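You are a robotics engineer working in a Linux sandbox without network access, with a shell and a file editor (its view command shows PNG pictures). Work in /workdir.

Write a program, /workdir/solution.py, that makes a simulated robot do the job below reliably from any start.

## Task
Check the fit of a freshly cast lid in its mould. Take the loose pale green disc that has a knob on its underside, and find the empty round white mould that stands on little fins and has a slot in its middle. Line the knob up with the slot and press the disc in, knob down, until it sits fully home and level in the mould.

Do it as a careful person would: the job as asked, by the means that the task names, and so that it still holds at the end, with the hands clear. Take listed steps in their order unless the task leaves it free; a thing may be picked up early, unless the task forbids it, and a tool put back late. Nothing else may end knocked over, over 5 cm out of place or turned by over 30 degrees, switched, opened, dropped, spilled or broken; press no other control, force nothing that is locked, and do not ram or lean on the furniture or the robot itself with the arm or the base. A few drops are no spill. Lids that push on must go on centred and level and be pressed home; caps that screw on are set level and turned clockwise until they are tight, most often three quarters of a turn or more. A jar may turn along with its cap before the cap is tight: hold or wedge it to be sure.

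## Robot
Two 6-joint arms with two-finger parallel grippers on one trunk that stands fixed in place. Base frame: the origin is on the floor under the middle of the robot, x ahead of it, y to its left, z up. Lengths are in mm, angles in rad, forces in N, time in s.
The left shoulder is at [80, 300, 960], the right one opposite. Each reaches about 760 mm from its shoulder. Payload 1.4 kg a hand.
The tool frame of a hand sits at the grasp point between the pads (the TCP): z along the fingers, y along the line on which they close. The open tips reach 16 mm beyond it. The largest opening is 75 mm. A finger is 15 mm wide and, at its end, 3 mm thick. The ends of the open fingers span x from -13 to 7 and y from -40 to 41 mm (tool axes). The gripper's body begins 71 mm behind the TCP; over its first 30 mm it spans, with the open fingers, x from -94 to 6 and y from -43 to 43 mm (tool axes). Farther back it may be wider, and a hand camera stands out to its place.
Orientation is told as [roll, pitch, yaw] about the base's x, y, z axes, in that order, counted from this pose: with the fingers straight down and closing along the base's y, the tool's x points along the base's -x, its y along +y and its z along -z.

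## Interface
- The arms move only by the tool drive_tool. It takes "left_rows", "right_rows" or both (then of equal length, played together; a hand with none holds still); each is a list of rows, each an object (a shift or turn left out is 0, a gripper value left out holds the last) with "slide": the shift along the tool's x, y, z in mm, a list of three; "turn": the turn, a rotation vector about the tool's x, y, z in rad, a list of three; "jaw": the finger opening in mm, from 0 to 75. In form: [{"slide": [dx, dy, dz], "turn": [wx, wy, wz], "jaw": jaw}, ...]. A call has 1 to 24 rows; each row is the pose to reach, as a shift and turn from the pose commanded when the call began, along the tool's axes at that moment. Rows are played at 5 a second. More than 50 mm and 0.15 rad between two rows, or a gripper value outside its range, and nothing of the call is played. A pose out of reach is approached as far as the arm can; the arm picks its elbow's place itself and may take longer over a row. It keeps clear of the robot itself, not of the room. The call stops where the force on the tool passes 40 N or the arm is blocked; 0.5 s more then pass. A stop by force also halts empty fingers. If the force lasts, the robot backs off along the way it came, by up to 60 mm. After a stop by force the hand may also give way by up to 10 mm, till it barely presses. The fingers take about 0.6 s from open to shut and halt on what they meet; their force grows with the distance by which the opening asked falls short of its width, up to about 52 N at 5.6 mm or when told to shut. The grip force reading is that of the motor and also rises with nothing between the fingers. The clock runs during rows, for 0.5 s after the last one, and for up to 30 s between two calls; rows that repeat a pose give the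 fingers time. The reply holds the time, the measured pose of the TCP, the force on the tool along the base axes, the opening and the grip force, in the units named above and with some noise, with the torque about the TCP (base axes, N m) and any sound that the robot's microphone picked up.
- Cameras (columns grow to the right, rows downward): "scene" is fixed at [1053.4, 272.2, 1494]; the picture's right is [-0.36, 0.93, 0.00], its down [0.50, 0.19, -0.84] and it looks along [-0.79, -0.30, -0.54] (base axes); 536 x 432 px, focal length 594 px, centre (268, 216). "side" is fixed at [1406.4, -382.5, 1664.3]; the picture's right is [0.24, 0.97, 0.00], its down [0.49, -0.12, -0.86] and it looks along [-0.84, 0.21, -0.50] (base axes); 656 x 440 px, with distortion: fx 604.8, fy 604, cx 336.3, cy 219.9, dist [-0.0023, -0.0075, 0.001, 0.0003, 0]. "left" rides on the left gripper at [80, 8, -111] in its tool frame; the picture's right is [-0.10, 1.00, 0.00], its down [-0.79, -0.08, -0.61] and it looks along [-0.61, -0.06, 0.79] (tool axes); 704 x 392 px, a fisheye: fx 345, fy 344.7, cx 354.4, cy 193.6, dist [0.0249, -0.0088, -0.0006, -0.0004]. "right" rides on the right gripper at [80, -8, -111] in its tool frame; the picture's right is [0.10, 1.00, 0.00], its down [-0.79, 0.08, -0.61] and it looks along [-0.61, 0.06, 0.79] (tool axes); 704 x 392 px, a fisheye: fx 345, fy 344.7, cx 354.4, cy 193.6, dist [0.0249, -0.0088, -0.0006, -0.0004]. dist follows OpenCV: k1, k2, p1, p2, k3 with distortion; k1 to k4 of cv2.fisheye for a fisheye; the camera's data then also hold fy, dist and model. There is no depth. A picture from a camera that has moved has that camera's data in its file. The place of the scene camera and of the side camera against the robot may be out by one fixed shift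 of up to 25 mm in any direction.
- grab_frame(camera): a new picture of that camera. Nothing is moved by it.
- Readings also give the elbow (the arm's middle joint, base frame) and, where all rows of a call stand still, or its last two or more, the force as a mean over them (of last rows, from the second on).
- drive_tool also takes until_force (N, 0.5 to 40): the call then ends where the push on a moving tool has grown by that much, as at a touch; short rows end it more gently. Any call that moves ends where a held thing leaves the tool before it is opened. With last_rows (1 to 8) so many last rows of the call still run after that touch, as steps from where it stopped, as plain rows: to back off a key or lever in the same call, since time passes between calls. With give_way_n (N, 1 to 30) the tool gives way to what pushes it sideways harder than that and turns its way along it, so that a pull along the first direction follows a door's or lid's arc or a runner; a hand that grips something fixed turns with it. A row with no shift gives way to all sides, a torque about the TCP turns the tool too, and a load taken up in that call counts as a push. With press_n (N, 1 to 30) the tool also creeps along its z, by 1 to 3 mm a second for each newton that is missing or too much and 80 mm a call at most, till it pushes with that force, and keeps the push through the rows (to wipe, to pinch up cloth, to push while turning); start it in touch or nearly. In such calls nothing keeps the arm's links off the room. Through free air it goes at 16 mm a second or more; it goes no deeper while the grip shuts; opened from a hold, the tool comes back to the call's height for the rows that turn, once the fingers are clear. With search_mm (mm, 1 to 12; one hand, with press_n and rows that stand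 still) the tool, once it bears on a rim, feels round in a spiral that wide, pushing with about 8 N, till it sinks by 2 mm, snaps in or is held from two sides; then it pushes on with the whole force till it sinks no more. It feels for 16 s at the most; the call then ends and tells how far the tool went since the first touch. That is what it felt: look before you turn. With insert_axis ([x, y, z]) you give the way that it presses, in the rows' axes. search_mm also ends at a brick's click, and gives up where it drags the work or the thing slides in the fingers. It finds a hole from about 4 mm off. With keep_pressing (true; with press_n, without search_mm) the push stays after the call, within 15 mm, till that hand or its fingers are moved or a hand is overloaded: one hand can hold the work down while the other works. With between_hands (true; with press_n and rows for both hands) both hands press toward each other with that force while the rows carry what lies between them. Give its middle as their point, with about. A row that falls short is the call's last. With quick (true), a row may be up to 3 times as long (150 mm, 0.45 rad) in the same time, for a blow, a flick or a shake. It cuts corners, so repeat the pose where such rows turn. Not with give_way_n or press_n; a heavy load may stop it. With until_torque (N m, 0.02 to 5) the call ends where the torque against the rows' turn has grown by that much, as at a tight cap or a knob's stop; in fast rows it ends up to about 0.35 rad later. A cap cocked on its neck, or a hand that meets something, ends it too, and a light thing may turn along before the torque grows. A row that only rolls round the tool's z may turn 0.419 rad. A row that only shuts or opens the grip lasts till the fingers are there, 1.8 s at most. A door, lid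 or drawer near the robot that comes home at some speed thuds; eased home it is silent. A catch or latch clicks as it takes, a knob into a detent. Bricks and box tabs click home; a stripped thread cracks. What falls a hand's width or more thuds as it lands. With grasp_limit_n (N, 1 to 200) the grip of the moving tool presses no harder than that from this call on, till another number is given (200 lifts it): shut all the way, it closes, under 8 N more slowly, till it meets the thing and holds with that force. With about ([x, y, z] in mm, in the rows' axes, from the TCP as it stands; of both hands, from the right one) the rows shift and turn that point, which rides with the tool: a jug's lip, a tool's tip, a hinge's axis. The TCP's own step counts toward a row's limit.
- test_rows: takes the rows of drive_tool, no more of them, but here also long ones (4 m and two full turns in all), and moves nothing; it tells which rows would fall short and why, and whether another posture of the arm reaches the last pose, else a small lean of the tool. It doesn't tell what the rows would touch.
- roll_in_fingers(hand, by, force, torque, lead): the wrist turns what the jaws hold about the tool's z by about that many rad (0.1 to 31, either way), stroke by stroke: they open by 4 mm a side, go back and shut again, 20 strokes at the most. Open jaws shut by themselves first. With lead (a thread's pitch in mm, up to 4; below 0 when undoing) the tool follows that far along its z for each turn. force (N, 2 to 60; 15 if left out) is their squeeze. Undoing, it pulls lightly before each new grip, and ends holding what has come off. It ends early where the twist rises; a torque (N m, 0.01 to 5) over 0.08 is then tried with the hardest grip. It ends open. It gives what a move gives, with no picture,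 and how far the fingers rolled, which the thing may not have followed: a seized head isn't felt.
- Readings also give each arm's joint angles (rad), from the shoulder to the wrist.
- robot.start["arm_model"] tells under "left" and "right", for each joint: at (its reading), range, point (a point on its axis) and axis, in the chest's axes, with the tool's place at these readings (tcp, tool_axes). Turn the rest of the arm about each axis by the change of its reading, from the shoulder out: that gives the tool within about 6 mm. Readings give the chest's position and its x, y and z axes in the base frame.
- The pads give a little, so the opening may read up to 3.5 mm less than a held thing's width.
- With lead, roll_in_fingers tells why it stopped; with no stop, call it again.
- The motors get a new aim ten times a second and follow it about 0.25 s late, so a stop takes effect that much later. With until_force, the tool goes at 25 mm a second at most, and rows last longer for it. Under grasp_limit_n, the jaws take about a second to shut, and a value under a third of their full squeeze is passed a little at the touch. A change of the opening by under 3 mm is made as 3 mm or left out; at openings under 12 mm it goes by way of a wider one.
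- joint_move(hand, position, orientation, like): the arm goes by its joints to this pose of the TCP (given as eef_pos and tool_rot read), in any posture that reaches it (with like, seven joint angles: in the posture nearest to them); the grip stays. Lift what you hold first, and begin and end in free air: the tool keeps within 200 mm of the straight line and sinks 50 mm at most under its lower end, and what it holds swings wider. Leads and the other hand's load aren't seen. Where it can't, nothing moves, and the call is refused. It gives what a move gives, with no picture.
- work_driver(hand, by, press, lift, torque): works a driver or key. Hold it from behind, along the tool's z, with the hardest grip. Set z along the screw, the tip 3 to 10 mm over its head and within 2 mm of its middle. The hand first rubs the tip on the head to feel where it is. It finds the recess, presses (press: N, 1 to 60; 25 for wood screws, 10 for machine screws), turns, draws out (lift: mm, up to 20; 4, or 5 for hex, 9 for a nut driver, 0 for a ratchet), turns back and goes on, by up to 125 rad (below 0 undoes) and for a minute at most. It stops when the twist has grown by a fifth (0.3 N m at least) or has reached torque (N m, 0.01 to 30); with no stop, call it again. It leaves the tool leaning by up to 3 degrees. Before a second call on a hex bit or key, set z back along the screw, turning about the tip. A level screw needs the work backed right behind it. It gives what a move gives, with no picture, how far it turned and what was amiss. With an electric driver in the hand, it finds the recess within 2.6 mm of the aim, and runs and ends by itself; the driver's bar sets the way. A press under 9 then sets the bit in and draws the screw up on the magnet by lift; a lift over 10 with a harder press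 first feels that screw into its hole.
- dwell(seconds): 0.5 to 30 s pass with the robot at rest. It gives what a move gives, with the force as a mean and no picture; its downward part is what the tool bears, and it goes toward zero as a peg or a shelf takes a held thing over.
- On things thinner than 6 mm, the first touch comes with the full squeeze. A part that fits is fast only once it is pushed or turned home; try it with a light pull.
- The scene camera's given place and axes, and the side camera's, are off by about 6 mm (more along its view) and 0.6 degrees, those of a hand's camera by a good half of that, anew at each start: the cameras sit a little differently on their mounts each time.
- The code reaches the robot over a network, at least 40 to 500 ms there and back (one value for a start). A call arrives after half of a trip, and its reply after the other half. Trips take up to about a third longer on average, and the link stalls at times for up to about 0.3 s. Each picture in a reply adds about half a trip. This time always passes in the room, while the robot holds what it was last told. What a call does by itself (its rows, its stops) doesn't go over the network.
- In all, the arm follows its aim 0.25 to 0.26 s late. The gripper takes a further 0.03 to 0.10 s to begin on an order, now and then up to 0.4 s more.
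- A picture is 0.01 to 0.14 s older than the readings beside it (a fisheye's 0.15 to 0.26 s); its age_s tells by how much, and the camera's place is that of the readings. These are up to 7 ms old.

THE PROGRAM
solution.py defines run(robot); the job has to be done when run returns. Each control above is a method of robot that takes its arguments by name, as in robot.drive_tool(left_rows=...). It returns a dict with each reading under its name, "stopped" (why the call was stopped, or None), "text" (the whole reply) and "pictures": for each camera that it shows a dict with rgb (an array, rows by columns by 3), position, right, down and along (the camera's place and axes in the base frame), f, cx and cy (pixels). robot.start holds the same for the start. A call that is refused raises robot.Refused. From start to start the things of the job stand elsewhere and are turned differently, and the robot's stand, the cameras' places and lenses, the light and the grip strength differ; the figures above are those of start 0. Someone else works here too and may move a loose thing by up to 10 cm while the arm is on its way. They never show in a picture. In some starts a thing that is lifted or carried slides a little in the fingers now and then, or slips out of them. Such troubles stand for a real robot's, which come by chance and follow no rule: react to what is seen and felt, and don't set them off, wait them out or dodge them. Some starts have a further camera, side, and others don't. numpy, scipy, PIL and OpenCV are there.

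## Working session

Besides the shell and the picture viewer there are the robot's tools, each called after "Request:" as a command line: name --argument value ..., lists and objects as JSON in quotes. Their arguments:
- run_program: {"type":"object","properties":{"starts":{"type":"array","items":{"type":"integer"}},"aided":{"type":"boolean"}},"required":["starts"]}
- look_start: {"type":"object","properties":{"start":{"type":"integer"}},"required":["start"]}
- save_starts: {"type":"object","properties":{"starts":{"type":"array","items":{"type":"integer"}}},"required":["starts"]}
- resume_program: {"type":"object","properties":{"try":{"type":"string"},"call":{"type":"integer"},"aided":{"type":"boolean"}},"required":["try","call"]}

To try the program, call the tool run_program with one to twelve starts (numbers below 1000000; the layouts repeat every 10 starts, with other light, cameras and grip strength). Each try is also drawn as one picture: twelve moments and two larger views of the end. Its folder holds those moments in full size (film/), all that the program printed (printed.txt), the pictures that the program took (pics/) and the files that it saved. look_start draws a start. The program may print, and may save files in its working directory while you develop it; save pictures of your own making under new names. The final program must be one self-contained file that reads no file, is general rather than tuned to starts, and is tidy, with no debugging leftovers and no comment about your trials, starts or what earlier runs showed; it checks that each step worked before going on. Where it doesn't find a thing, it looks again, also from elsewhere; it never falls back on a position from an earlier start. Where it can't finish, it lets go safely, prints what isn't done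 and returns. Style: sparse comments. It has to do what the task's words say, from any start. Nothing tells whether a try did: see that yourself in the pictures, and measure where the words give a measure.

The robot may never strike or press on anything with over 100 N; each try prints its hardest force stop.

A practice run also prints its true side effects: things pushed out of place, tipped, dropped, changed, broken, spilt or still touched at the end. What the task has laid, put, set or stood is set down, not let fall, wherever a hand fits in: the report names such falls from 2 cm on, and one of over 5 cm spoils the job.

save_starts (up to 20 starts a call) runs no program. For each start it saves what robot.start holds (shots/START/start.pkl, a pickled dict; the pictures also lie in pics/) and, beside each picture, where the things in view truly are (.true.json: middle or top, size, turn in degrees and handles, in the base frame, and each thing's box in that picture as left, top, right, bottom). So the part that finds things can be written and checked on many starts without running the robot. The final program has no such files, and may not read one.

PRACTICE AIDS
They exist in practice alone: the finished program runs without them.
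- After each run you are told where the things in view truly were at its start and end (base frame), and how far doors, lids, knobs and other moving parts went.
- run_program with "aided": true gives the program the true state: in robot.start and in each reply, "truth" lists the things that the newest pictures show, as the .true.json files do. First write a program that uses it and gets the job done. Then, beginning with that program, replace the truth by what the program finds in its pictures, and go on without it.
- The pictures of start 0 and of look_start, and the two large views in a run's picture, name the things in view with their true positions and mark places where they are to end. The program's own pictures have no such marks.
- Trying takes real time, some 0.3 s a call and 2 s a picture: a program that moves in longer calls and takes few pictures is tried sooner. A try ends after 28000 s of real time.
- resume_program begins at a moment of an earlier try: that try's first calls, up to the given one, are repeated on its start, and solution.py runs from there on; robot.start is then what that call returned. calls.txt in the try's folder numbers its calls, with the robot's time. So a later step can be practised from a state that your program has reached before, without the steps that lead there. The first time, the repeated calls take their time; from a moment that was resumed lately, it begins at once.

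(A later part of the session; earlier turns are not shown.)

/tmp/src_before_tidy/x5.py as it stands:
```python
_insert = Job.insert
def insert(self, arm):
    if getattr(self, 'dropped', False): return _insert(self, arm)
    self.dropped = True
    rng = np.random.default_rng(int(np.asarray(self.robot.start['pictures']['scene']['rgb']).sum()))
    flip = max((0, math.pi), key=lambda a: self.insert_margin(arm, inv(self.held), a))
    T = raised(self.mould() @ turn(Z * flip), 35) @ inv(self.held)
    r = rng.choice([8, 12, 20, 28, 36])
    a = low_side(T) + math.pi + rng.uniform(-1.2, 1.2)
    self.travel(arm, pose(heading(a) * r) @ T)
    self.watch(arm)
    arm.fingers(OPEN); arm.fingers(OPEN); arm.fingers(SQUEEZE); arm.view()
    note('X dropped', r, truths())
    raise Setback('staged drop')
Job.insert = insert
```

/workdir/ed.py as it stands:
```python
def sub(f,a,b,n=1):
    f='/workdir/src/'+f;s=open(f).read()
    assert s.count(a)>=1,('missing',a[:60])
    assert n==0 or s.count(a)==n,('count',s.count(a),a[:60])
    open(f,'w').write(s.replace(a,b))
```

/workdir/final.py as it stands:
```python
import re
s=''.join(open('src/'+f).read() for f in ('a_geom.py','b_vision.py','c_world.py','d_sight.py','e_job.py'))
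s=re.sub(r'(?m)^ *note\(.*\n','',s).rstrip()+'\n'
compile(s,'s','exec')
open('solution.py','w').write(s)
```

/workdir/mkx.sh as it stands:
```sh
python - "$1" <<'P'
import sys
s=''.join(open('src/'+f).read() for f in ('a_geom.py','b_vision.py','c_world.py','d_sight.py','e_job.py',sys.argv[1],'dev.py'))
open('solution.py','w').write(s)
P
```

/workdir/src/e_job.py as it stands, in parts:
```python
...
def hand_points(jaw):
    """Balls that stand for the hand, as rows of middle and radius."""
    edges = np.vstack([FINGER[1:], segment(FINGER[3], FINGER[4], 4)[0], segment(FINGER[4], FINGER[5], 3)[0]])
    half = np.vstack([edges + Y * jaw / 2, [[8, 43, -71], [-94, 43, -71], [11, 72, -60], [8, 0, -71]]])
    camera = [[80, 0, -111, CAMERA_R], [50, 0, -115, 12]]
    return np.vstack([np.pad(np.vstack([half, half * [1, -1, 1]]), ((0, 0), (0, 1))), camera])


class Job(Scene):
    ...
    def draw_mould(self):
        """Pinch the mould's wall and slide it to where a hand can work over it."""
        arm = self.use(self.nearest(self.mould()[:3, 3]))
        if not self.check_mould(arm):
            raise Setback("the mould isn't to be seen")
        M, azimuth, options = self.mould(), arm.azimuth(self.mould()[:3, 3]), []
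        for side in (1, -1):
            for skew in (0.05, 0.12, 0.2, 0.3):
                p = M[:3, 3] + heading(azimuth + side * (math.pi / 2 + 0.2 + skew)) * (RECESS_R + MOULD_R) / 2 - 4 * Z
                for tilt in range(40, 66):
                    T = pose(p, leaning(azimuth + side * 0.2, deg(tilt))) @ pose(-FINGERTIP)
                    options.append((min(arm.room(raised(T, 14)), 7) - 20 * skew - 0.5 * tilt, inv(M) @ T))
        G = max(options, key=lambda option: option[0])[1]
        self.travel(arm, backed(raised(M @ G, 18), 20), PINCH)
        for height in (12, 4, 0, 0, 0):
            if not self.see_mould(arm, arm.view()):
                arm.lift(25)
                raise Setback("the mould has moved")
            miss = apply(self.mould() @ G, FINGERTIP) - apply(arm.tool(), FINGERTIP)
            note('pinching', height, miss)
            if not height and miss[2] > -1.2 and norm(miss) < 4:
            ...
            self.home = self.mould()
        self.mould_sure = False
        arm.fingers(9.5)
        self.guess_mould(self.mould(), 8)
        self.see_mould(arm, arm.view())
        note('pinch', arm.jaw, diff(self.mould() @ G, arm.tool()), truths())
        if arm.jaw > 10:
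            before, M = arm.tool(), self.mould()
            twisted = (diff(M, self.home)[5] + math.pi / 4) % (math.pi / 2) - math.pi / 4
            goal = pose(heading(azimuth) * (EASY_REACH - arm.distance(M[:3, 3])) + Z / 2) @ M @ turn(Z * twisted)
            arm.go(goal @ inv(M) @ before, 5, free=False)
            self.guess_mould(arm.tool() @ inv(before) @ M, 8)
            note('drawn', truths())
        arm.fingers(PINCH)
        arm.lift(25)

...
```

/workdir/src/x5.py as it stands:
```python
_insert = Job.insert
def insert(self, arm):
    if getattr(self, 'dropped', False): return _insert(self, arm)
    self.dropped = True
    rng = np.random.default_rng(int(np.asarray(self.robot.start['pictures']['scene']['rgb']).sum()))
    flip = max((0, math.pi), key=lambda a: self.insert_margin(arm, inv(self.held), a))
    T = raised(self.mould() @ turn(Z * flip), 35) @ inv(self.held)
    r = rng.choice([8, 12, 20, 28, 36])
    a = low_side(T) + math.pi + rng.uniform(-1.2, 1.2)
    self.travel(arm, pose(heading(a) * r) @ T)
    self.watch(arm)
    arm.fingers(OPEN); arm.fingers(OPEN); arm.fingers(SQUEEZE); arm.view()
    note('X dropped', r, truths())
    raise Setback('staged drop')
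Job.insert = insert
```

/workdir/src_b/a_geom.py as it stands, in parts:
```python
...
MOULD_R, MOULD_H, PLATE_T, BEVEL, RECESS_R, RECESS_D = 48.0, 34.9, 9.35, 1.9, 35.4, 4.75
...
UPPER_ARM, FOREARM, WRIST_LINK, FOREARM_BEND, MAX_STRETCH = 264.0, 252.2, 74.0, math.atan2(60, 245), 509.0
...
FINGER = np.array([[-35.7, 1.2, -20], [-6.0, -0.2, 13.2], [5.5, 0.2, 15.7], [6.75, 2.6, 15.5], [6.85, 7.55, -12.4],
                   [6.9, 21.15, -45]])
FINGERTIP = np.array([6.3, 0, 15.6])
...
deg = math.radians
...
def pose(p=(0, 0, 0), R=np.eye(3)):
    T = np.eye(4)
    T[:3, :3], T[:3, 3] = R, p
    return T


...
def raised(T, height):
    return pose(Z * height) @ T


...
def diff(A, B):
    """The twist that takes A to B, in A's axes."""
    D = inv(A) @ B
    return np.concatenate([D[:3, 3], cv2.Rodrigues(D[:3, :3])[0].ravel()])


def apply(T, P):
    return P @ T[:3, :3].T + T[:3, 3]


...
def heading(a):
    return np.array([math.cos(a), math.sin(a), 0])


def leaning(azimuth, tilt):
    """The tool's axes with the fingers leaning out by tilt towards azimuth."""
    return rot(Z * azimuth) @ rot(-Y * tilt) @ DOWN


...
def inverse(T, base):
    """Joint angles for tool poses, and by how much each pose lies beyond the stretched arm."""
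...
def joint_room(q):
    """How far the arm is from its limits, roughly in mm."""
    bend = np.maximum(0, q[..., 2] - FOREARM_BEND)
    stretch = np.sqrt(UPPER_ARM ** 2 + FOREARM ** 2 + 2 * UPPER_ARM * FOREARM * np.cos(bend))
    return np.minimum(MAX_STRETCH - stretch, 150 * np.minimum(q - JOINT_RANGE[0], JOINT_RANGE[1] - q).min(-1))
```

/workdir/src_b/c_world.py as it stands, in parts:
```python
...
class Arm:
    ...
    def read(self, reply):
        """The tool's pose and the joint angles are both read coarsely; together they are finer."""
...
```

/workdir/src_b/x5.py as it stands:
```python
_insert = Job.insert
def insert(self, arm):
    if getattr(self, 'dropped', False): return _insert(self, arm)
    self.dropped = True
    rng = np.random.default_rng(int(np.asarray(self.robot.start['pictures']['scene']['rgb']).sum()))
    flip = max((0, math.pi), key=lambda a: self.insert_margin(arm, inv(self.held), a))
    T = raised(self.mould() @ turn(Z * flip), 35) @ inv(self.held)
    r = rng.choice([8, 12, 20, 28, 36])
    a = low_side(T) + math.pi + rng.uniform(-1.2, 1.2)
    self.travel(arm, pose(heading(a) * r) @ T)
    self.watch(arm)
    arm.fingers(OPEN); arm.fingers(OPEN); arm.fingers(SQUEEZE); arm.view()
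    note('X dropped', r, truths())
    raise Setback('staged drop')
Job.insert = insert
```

View /workdir/v/a.png

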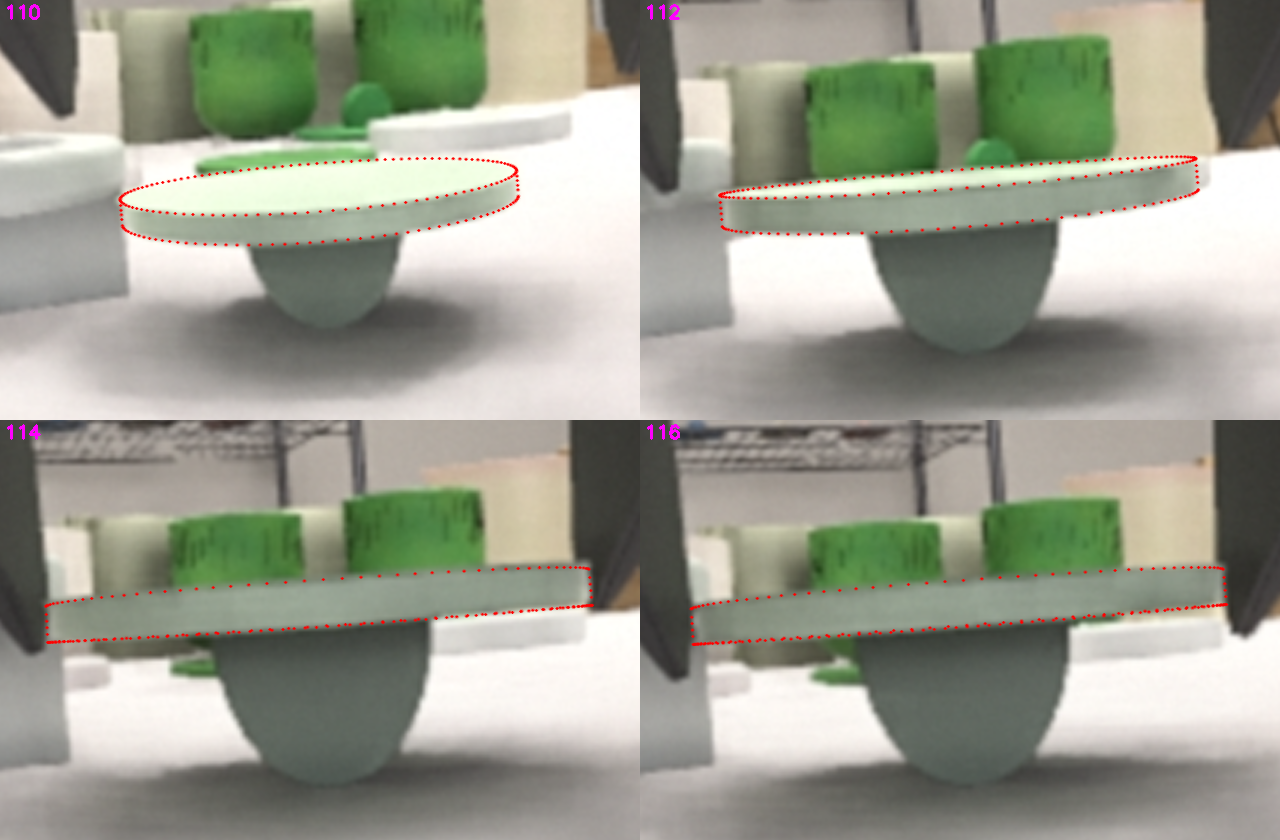

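```bash
cd /workdir && cat > reach.py <<'E'
import re
exec(re.sub(r'(?m)^ *note\(.*\n','',''.join(open('src/'+f).read() for f in ('a_geom.py','b_vision.py','c_world.py','d_sight.py','e_job.py'))))
base=np.array([60,300,960.])
def room(T):
    q,b=inverse(T,base);return joint_room(q)-b
for dist in range(690,770,10):
    M=pose([60+dist,300,934.9]);out=[]
    for skews,tmax in (((0.05,0.12,0.2,0.3),66),((0.05,0.12,0.2,0.3,0.42,0.55),66),((0.05,0.12,0.2,0.3,0.42,0.55),69)):
        o=[]
        for skew in skews:
            p=M[:3,3]+heading(math.pi/2+0.2+skew)*(RECESS_R+MOULD_R)/2-4*Z
            for tilt in range(40,tmax):
                T=pose(p,leaning(0.2,deg(tilt)))@pose(-FINGERTIP)
                r=float(room(raised(T,14)))
                b=hand_points(32);gap=(apply(T,b[:,:3])[:,2]-900-b[:,3]).min()
                o.append((min(r,7)-20*skew-0.5*tilt,round(r,1),skew,tilt,round(gap,1)))
        out.append(max(o)[1:])
    print(dist,out)
E
python3 reach.py; grep -hE "^[0-9]+ (pinch |pinching|drawn)" runs/031_start409/notes.txt runs/027_start309/notes.txt | cut -c1-160
```

```text
690 [(9.1, 0.05, 58, np.float64(17.5)), (9.1, 0.05, 58, np.float64(17.5)), (9.1, 0.05, 58, np.float64(17.5))]
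700 [(7.6, 0.05, 60, np.float64(12.4)), (7.6, 0.05, 60, np.float64(12.4)), (7.6, 0.05, 60, np.float64(12.4))]
710 [(9.4, 0.05, 63, np.float64(4.7)), (9.4, 0.05, 63, np.float64(4.7)), (9.4, 0.05, 63, np.float64(4.7))]
720 [(7.2, 0.05, 65, np.float64(-0.4)), (7.2, 0.05, 65, np.float64(-0.4)), (7.2, 0.05, 65, np.float64(-0.4))]
730 [(6.9, 0.3, 65, np.float64(-0.4)), (6.9, 0.3, 65, np.float64(-0.4)), (7.9, 0.05, 68, np.float64(-8.0))]
740 [(-2.7, 0.3, 65, np.float64(-0.4)), (5.4, 0.55, 65, np.float64(-0.4)), (7.6, 0.3, 68, np.float64(-8.0))]
750 [(-12.4, 0.3, 65, np.float64(-0.4)), (-4.2, 0.55, 65, np.float64(-0.4)), (6.1, 0.55, 68, np.float64(-8.0))]
760 [(-22.0, 0.3, 65, np.float64(-0.4)), (-13.9, 0.55, 65, np.float64(-0.4)), (-3.5, 0.55, 68, np.float64(-8.0))]
30 pinching 12 [ 21.33   0.63 -23.6 ]
32 pinching 4 [  0.69   0.71 -15.02]
34 pinching 0 [ 1.03  0.68 -7.08]
36 pinching 0 [-0.56 -0.77 -2.17]
38 pinching 0 [-1.12 -0.24 -1.1 ]
40 pinch 11.10 [-0.86 -1.84  0.57 -0.12 -0.01 -0.06] TRUTH [553.0, -107.0, 913.0] 167.0 0 | [723.0, 67.0, 931.0] 165.0
41 drawn TRUTH [553.0, -107.0, 913.0] 167.0 0 | [642.0, 97.0, 931.0] 172.0
39 pinching 12 [ 21.6   -1.13 -25.21]
41 pinching 4 [  2.86   0.09 -10.74]
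43 pinching 0 [ 0.13  0.63 -5.06]
45 pinching 0 [-0.63 -0.25  0.16]
47 pinch 11.20 [-0.53 -2.14  0.38 -0.14 -0.01 -0.06] TRUTH [553.0, -107.0, 913.0] 167.0 0 | [722.0, 67.0, 931.0] 164.0
49 drawn TRUTH [553.0, -107.0, 913.0] 167.0 0 | [632.0, 101.0, 930.0] 172.0
```

```bash
cd /workdir && cat >> reach.py <<'E'
print()
for dist in range(690,760,10):
    p=np.array([60+dist-(math.sqrt(48**2-625)+4),300,934.9-7]);heel=FINGER[1]*[1,0,1];o=[]
    for tilt in (52,56,58,60,62):
        T=pose(p,leaning(0,deg(tilt)))@pose(-heel);b=hand_points(50)
        o.append((tilt,round(float(room(T)),1),float(round((apply(T,b[:,:3])[:,2]-900-b[:,3]).min(),1))))
    print(dist,o)
E
python3 reach.py | tail -7
```

```text
690 [(52, 34.7, 16.4), (56, 50.6, 8.1), (58, 58.3, 2.8), (60, 65.8, -2.5), (62, 73.0, -7.7)]
700 [(52, 25.2, 16.4), (56, 41.1, 8.1), (58, 48.7, 2.8), (60, 56.2, -2.5), (62, 63.4, -7.7)]
710 [(52, 15.7, 16.4), (56, 31.5, 8.1), (58, 39.2, 2.8), (60, 46.6, -2.5), (62, 53.7, -7.7)]
720 [(52, 6.2, 16.4), (56, 22.0, 8.1), (58, 29.6, 2.8), (60, 37.0, -2.5), (62, 44.1, -7.7)]
730 [(52, -3.3, 16.4), (56, 12.4, 8.1), (58, 20.0, 2.8), (60, 27.3, -2.5), (62, 34.4, -7.7)]
740 [(52, -12.9, 16.4), (56, 2.8, 8.1), (58, 10.3, 2.8), (60, 17.7, -2.5), (62, 24.7, -7.7)]
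750 [(52, -22.4, 16.4), (56, -6.8, 8.1), (58, 0.7, 2.8), (60, 8.0, -2.5), (62, 15.0, -7.7)]
```

```bash
cd /workdir && python3 - <<'E'
from ed import sub
sub('e_job.py','for skew in (0.05, 0.12, 0.2, 0.3):','for skew in (0.05, 0.12, 0.2, 0.3, 0.42, 0.55):')
sub('e_job.py','for tilt in range(40, 66):','for tilt in range(40, 65):')
E
cat > src/x11.py <<'E'
_draw = Job.draw_mould
def draw_mould(self):
    global MAX_STRETCH
    MAX_STRETCH -= 28
    try: _draw(self)
    finally: MAX_STRETCH += 28
Job.draw_mould = draw_mould
E
sh mkx.sh x11.py
```

```text
(no output)
```

Request:
run_program --starts '[419,429]' --aided true

```text
start 419: the program ran to its end; ended at 448 s after 148 calls; force stops 0; side effects: none; picture: runs/035_start419/film.png
truly, at the start (base frame, mm): knobbed disc casting middle [553.0, -107.0, 913.0], turned 77.0 degrees; mould knob small top [728.0, 65.0, 930.0], turned 82.0 degrees; finishing drawer middle [703.0, -390.0, 775.0], slid to 0.0 (shut 0.0, open 360.0); mould drawer middle [703.0, 190.0, 775.0], slid to 0.0 (shut 0.0, open 360.0); ink pad middle [799.0, 305.0, 907.0], turned -90.0 degrees; small finned lid mould middle [728.0, 65.0, 917.0], turned 82.0 degrees; thank-you card middle [805.0, 175.0, 900.0], turned -96.0 degrees
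truly, at the end (base frame, mm): knobbed disc casting middle [563.0, -161.0, 912.0], turned 83.0 degrees; mould knob small top [728.0, 65.0, 930.0], turned 82.0 degrees
truly, parts that move: finishing drawer slides from 0 (shut) to 360 (open) mm: 0 at the start, 0 to 0 on the way, 0 at the end; mould drawer slides from 0 (shut) to 360 (open) mm: 0 at the start, 0 to 0 on the way, 0 at the end; small candle wick turns from -85 (shut) to 68 (open) degrees: 0 at the start, 0 to 0 on the way, 0 at the end; ink pad lid turns from 0 (shut) to 180 (open) degrees: 180 at the start, 180 to 180 on the way, 180 at the end; small stand spiral plate turns from -25 (shut) to 40 (open) degrees: 0 at the start, 0 to 0 on the way, 0 at the end; fourth pin of the small stand slides from -10 (shut) to 15 (open) mm: 0 at the start, 0 to 0 on the way, 0 at the end
Setback: a pose is out of the left arm's reach
Setback: a pose is out of the left arm's reach
Setback: a pose is out of the left arm's reach
Setback: a pose is out of the left arm's reach
Setback: a pose is out of the left arm's reach
Setback: a pose is out of the left arm's reach
Setback: a pose is out of the left arm's reach
Setback: a pose is out of the left arm's reach
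Not done: the disc isn't home in the mould.

start 429: the program ran to its end; ended at 572 s after 179 calls; force stops 0; side effects: none; picture: runs/035_start429/film.png
truly, at the start (base frame, mm): knobbed disc casting middle [553.0, -107.0, 913.0], turned 77.0 degrees; mould knob small top [728.0, 65.0, 930.0], turned 82.0 degrees; finishing drawer middle [703.0, -390.0, 775.0], slid to 0.0 (shut 0.0, open 360.0); mould drawer middle [703.0, 190.0, 775.0], slid to 0.0 (shut 0.0, open 360.0); ink pad middle [799.0, 305.0, 907.0], turned -90.0 degrees; small finned lid mould middle [728.0, 65.0, 917.0], turned 82.0 degrees; thank-you card middle [805.0, 175.0, 900.0], turned -96.0 degrees
truly, at the end (base frame, mm): knobbed disc casting middle [553.0, -107.0, 913.0], turned 77.0 degrees; mould knob small top [728.0, 65.0, 930.0], turned 82.0 degrees
truly, parts that move: finishing drawer slides from 0 (shut) to 360 (open) mm: 0 at the start, 0 to 0 on the way, 0 at the end; mould drawer slides from 0 (shut) to 360 (open) mm: 0 at the start, 0 to 0 on the way, 0 at the end; ink pad lid turns from 0 (shut) to 180 (open) degrees: 180 at the start, 180 to 180 on the way, 180 at the end; fourth pin of the small stand slides from -10 (shut) to 15 (open) mm: 0 at the start, 0 to 0 on the way, 0 at the end; first pin of the small stand slides from -10 (shut) to 15 (open) mm: 0 at the start, 0 to 0 on the way, 0 at the end
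Setback: a pose is out of the left arm's reach
Setback: a pose is out of the left arm's reach
Setback: a pose is out of the left arm's reach
Setback: a pose is out of the left arm's reach
Setback: a pose is out of the left arm's reach
Setback: a pose is out of the left arm's reach
Setback: a pose is out of the left arm's reach
Setback: a pose is out of the left arm's reach
Not done: the disc isn't home in the mould.
```

```bash
cd /workdir && python3 ev.py 035; grep -hE "^[0-9]+ (pinch |drawn|returned)" runs/035*/notes.txt | cut -c1-160; sh mkx.sh x5.py
```

```text
035_start419 149 rel 0 slid 0 side 18:MOVED54/t34 35:SB[e is out of the left arm's reach] 51:SB[e is out of the left arm's reach] 67:SB[e is out of the left arm's reach] 83:SB[e is out of the left arm's reach] 99:SB[e is out of the left arm's reach] 115:SB[e is out of the left arm's reach] 131:SB[e is out of the left arm's reach] 147:SB[e is out of the left arm's reach]
035_start429 180 rel 0 slid 0 side 30:SB[e is out of the left arm's reach] 55:SB[e is out of the left arm's reach] 80:SB[e is out of the left arm's reach] 96:SB[e is out of the left arm's reach] 112:SB[e is out of the left arm's reach] 137:SB[e is out of the left arm's reach] 162:SB[e is out of the left arm's reach] 178:SB[e is out of the left arm's reach]
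```

```bash
cd /workdir && awk '$1>=20 && $1<=31' runs/035_start429/notes.txt | cut -c1-150; cat > reach2.py <<'E'
exec(open('reach.py').read().split('for dist')[0])
for MAX_STRETCH,dist in ((509,736),(481,708),(509,708)):
    M=pose([60+dist,300,934.9]);o=[]
    for skew in (0.05,0.12,0.2,0.3,0.42,0.55):
        p=M[:3,3]+heading(math.pi/2+0.2+skew)*(RECESS_R+MOULD_R)/2-4*Z
        for tilt in range(40,65):
            T=pose(p,leaning(0.2,deg(tilt)))@pose(-FINGERTIP);r=float(room(raised(T,14)))
            o.append((min(r,7)-20*skew-0.5*tilt,round(r,1),skew,tilt))
    print(MAX_STRETCH,dist,max(o),max(o,key=lambda x:x[1]))
E
python3 reach2.py
```

```text
20 mould_model score 0.56 seen 1.00 px 9.21 odd 4.33 [ 1.44 -9.88 -9.07 -0.26 -1.59 -0.48]
20 plate_model score 0.80 seen 1.00 px 4.48 odd 0.65 [ 0.54  0.4   0.03  0.33 -0.25 -0.04]
20 spin 172.30 4.52 False
22 moved right 29 [-0. -1.  3. -3.  1.  4.] jaw 74.90
23 mould_model score 0.61 seen 1.00 px 10.38 odd 3.27 [ 1.31 -4.4   8.35 -1.12  1.42  0.04]
23 plate_model score 0.80 seen 1.00 px 4.19 odd 2.99 [-2.66  0.3   0.11  0.08 -0.29 -0.24]
23 spin 164.41 8.11 True
25 moved right 25 [-1.  4. -5. -3. -5. -4.] jaw 74.90
27 moved left 25 [ 0.  3.  1.  7. -5. -3.] jaw 74.90
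28 mould_model score 0.78 seen 1.00 px 14.82 odd 0.23 [ 0.12 -0.18 -0.63 -0.3  -0.28  0.06]
29 moved left 12 [-1.  2.  3. -6.  2. -1.] jaw 32.30
30 mould_model score 0.57 seen 1.00 px 12.32 odd 2.58 [-3.06 -3.3   2.12 -0.01  0.13  0.54]
30 pinching 12 [ 21.03  -1.28 -26.07]
30 SETBACK a pose is out of the left arm's reach TRUTH [553.0, -107.0, 913.0] 167.0 0 | [728.0, 65.0, 930.0] 172.0
509 736 (-37.377333204599495, 5.6, 0.55, 64) (-37.377333204599495, 5.6, 0.55, 64)
481 708 (-38.593122110387185, 4.4, 0.55, 64) (-38.593122110387185, 4.4, 0.55, 64)
509 708 (-25.0, 7.6, 0.05, 62) (-36.0, 32.4, 0.55, 64)
```

```bash
cd /workdir && sed -i 's/= 28/= 19/' src/x11.py && sh mkx.sh x11.py
```

```text
(no output)
```

Request:
run_program --starts '[419,429]' --aided true

```text
start 419: the program ran to its end; ended at 555 s after 216 calls; force stops 0; side effects: none; picture: runs/036_start419/film.png
truly, at the start (base frame, mm): knobbed disc casting middle [553.0, -107.0, 913.0], turned 77.0 degrees; mould knob small top [728.0, 65.0, 930.0], turned 82.0 degrees; finishing drawer middle [703.0, -390.0, 775.0], slid to 0.0 (shut 0.0, open 360.0); mould drawer middle [703.0, 190.0, 775.0], slid to 0.0 (shut 0.0, open 360.0); ink pad middle [799.0, 305.0, 907.0], turned -90.0 degrees; small finned lid mould middle [728.0, 65.0, 917.0], turned 82.0 degrees; thank-you card middle [805.0, 175.0, 900.0], turned -96.0 degrees
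truly, at the end (base frame, mm): knobbed disc casting middle [721.0, 61.0, 922.0], turned 174.0 degrees; mould knob small top [722.0, 61.0, 930.0], turned -6.0 degrees
truly, parts that move: finishing drawer slides from 0 (shut) to 360 (open) mm: 0 at the start, 0 to 0 on the way, 0 at the end; mould drawer slides from 0 (shut) to 360 (open) mm: 0 at the start, 0 to 0 on the way, 0 at the end; small candle wick turns from -85 (shut) to 68 (open) degrees: 0 at the start, 0 to 0 on the way, 0 at the end; ink pad lid turns from 0 (shut) to 180 (open) degrees: 180 at the start, 180 to 180 on the way, 180 at the end; small stand spiral plate turns from -25 (shut) to 40 (open) degrees: 0 at the start, 0 to 0 on the way, 0 at the end
The disc sits home and level in the mould.

start 429: the program ran to its end; ended at 624 s after 236 calls; force stops 0; side effects: none; picture: runs/036_start429/film.png
truly, at the start (base frame, mm): knobbed disc casting middle [553.0, -107.0, 913.0], turned 77.0 degrees; mould knob small top [728.0, 65.0, 930.0], turned 82.0 degrees; finishing drawer middle [703.0, -390.0, 775.0], slid to 0.0 (shut 0.0, open 360.0); mould drawer middle [703.0, 190.0, 775.0], slid to 0.0 (shut 0.0, open 360.0); ink pad middle [799.0, 305.0, 907.0], turned -90.0 degrees; small finned lid mould middle [728.0, 65.0, 917.0], turned 82.0 degrees; thank-you card middle [805.0, 175.0, 900.0], turned -96.0 degrees
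truly, at the end (base frame, mm): knobbed disc casting middle [718.0, 65.0, 922.0], turned 82.0 degrees; mould knob small top [719.0, 64.0, 930.0], turned 82.0 degrees
truly, parts that move: finishing drawer slides from 0 (shut) to 360 (open) mm: 0 at the start, 0 to 0 on the way, 0 at the end; mould drawer slides from 0 (shut) to 360 (open) mm: 0 at the start, 0 to 0 on the way, 0 at the end; ink pad lid turns from 0 (shut) to 180 (open) degrees: 180 at the start, 180 to 180 on the way, 180 at the end; fourth pin of the small stand slides from -10 (shut) to 15 (open) mm: 0 at the start, 0 to 0 on the way, 0 at the end; first pin of the small stand slides from -10 (shut) to 15 (open) mm: 0 at the start, 0 to 0 on the way, 0 at the end; small stand spiral plate turns from -25 (shut) to 40 (open) degrees: 0 at the start, 0 to 0 on the way, 0 at the end
Setback: the mould has moved
The disc sits home and level in the mould.
```

```bash
cd /workdir && python3 ev.py 036; grep -hE "^[0-9]+ (pinch |drawn|returned)" runs/036*/notes.txt | cut -c1-160
```

```text
036_start419 217 rel 5 slid 10 side 70:draw 112:draw 158:stoo(913,0) 197:rele(922,0) 203:pres 210:MOVED89/t0 213:retu
036_start429 237 rel 6 slid 7 side 143:SB[the mould has moved] 168:draw 218:rele(922,0) 224:pres 231:MOVED86/t0 233:retu
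41 pinch 9.10 [-5.71 -2.47 -3.92 -0.17 -0.02 -0.09] TRUTH [553.0, -107.0, 913.0] 167.0 0 | [724.0, 62.0, 930.0] 161.0
69 pinch 10.10 [-6.87  0.18  2.78 -0.25 -0.03 -0.12] TRUTH [553.0, -107.0, 913.0] 167.0 0 | [710.0, 58.0, 930.0] 137.0
70 drawn TRUTH [553.0, -107.0, 913.0] 167.0 0 | [710.0, 59.0, 930.0] 138.0
110 pinch 10.80 [-2.5  -3.55 -0.27 -0.28 -0.01 -0.15] TRUTH [553.0, -107.0, 913.0] 167.0 0 | [696.0, 57.0, 930.0] 120.0
112 drawn TRUTH [553.0, -107.0, 913.0] 167.0 0 | [635.0, 83.0, 930.0] 85.0
213 returned TRUTH [721.0, 61.0, 922.0] 84.0 0 | [722.0, 61.0, 930.0] 84.0
41 pinch 8.70 [-5.95 -1.91 -2.3  -0.15 -0.03 -0.07] TRUTH [553.0, -107.0, 913.0] 167.0 0 | [725.0, 63.0, 930.0] 163.0
78 pinch 9.90 [-4.86 -2.14 -1.15 -0.23 -0.03 -0.11] TRUTH [553.0, -107.0, 913.0] 167.0 0 | [716.0, 59.0, 930.0] 148.0
109 pinch 9.90 [-8.12 -5.62  6.64  0.13 -0.01  0.07] TRUTH [553.0, -107.0, 913.0] 167.0 0 | [704.0, 69.0, 930.0] 176.0
167 pinch 10.60 [-0.48 -3.13 -0.88 -0.21 -0.01 -0.1 ] TRUTH [553.0, -107.0, 913.0] 167.0 0 | [695.0, 70.0, 930.0] 163.0
168 drawn TRUTH [553.0, -107.0, 913.0] 167.0 0 | [636.0, 92.0, 930.0] 171.0
233 returned TRUTH [718.0, 65.0, 922.0] 172.0 0 | [719.0, 64.0, 930.0] 172.0
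```

```bash
cd /workdir && python3 - <<'E'
from ed import sub
sub('e_job.py','for tilt in range(40, 65):','for tilt in range(40, 66):')
sub('e_job.py','''                    options.append((min(arm.room(raised(T, 14)), 7) - 20 * skew - 0.5 * tilt, inv(M) @ T))
''','''                    room = arm.room(raised(T, 14))
                    options.append((min(room, 7, 5 * room - 8) - 80 * skew ** 2 - 0.5 * tilt, inv(M) @ T))
''')
sub('e_job.py','''twisted = (diff(M, self.home)[5] + math.pi / 4) % (math.pi / 2) - math.pi / 4''','''twisted = np.clip((diff(M, self.home)[5] + math.pi / 2) % math.pi - math.pi / 2, -0.7, 0.7)''')
E
sh mkx.sh x11.py
```

```text
(no output)
```

Request:
run_program --starts '[419,429]' --aided true

```text
start 419: the program ran to its end; ended at 436 s after 179 calls; force stops 0; side effects: none; picture: runs/037_start419/film.png
truly, at the start (base frame, mm): knobbed disc casting middle [553.0, -107.0, 913.0], turned 77.0 degrees; mould knob small top [728.0, 65.0, 930.0], turned 82.0 degrees; finishing drawer middle [703.0, -390.0, 775.0], slid to 0.0 (shut 0.0, open 360.0); mould drawer middle [703.0, 190.0, 775.0], slid to 0.0 (shut 0.0, open 360.0); ink pad middle [799.0, 305.0, 907.0], turned -90.0 degrees; small finned lid mould middle [728.0, 65.0, 917.0], turned 82.0 degrees; thank-you card middle [805.0, 175.0, 900.0], turned -96.0 degrees
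truly, at the end (base frame, mm): knobbed disc casting middle [722.0, 66.0, 922.0], turned 69.0 degrees; mould knob small top [723.0, 66.0, 930.0], turned 68.0 degrees
truly, parts that move: finishing drawer slides from 0 (shut) to 360 (open) mm: 0 at the start, 0 to 0 on the way, 0 at the end; mould drawer slides from 0 (shut) to 360 (open) mm: 0 at the start, 0 to 0 on the way, 0 at the end; small candle wick turns from -85 (shut) to 68 (open) degrees: 0 at the start, 0 to 0 on the way, 0 at the end; ink pad lid turns from 0 (shut) to 180 (open) degrees: 180 at the start, 180 to 180 on the way, 180 at the end; small stand spiral plate turns from -25 (shut) to 40 (open) degrees: 0 at the start, 0 to 0 on the way, 0 at the end; vibrator switch turns from 0 (shut) to 50 (open) degrees: -0 at the start, -0 to -0 on the way, -0 at the end
The disc sits home and level in the mould.

start 429: the program ran to its end; ended at 422 s after 178 calls; force stops 0; side effects: none; picture: runs/037_start429/film.png
truly, at the start (base frame, mm): knobbed disc casting middle [553.0, -107.0, 913.0], turned 77.0 degrees; mould knob small top [728.0, 65.0, 930.0], turned 82.0 degrees; finishing drawer middle [703.0, -390.0, 775.0], slid to 0.0 (shut 0.0, open 360.0); mould drawer middle [703.0, 190.0, 775.0], slid to 0.0 (shut 0.0, open 360.0); ink pad middle [799.0, 305.0, 907.0], turned -90.0 degrees; small finned lid mould middle [728.0, 65.0, 917.0], turned 82.0 degrees; thank-you card middle [805.0, 175.0, 900.0], turned -96.0 degrees
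truly, at the end (base frame, mm): knobbed disc casting middle [720.0, 73.0, 922.0], turned 85.0 degrees; mould knob small top [721.0, 73.0, 930.0], turned 86.0 degrees
truly, parts that move: finishing drawer slides from 0 (shut) to 360 (open) mm: 0 at the start, 0 to 0 on the way, 0 at the end; mould drawer slides from 0 (shut) to 360 (open) mm: 0 at the start, 0 to 0 on the way, 0 at the end; ink pad lid turns from 0 (shut) to 180 (open) degrees: 180 at the start, 180 to 180 on the way, 180 at the end; fourth pin of the small stand slides from -10 (shut) to 15 (open) mm: 0 at the start, 0 to 0 on the way, 0 at the end; first pin of the small stand slides from -10 (shut) to 15 (open) mm: 0 at the start, 0 to 0 on the way, 0 at the end; small candle wick turns from -85 (shut) to 68 (open) degrees: 0 at the start, 0 to 0 on the way, 0 at the end; large candle wick turns from -85 (shut) to 68 (open) degrees: 0 at the start, 0 to 0 on the way, 0 at the end; small stand spiral plate turns from -25 (shut) to 40 (open) degrees: 0 at the start, 0 to 0 on the way, 0 at the end
Setback: the left arm was stopped: stopped in row 5 (left hand): the held thing left the tool; the commanded pose is now the measured one
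The disc sits home and level in the mould.
```

```bash
cd /workdir && python3 ev.py 037; grep -hE "^[0-9]+ (pinch |drawn|returned)" runs/037*/notes.txt | cut -c1-160; sh mkx.sh x5.py
```

```text
037_start419 180 rel 7 slid 16 side 18:MOVED84/t35 46:draw 84:stoo(913,0) 117:stoo(913,0) 160:rele(922,0) 166:pres 173:MOVED93/t0 176:retu
037_start429 179 rel 7 slid 12 side 18:MOVED76/t34 46:SB[ded pose is now the measured one] 71:draw 113:stoo(913,0) 160:rele(922,0) 166:pres 173:MOVED88/t1 175:retu
45 pinch 10.80 [-5.6   2.03  3.63 -0.13 -0.01 -0.07] TRUTH [636.0, -89.0, 913.0] 160.0 35 | [714.0, 63.0, 930.0] 151.0
46 drawn TRUTH [636.0, -89.0, 913.0] 160.0 35 | [632.0, 93.0, 930.0] 158.0
176 returned TRUTH [722.0, 66.0, 922.0] 159.0 0 | [723.0, 66.0, 930.0] 158.0
45 pinch 10.60 [-3.69  4.1  -1.11  0.27 -0.01  0.13] TRUTH [587.0, -176.0, 912.0] 173.0 34 | [721.0, 73.0, 930.0] 10.0
70 pinch 10.60 [-1.28  2.73 -0.66  0.15  0.01  0.07] TRUTH [587.0, -176.0, 912.0] 173.0 34 | [706.0, 78.0, 930.0] 18.0
71 drawn TRUTH [587.0, -176.0, 912.0] 173.0 34 | [636.0, 102.0, 930.0] 173.0
175 returned TRUTH [720.0, 73.0, 922.0] 175.0 0 | [721.0, 73.0, 930.0] 176.0
```

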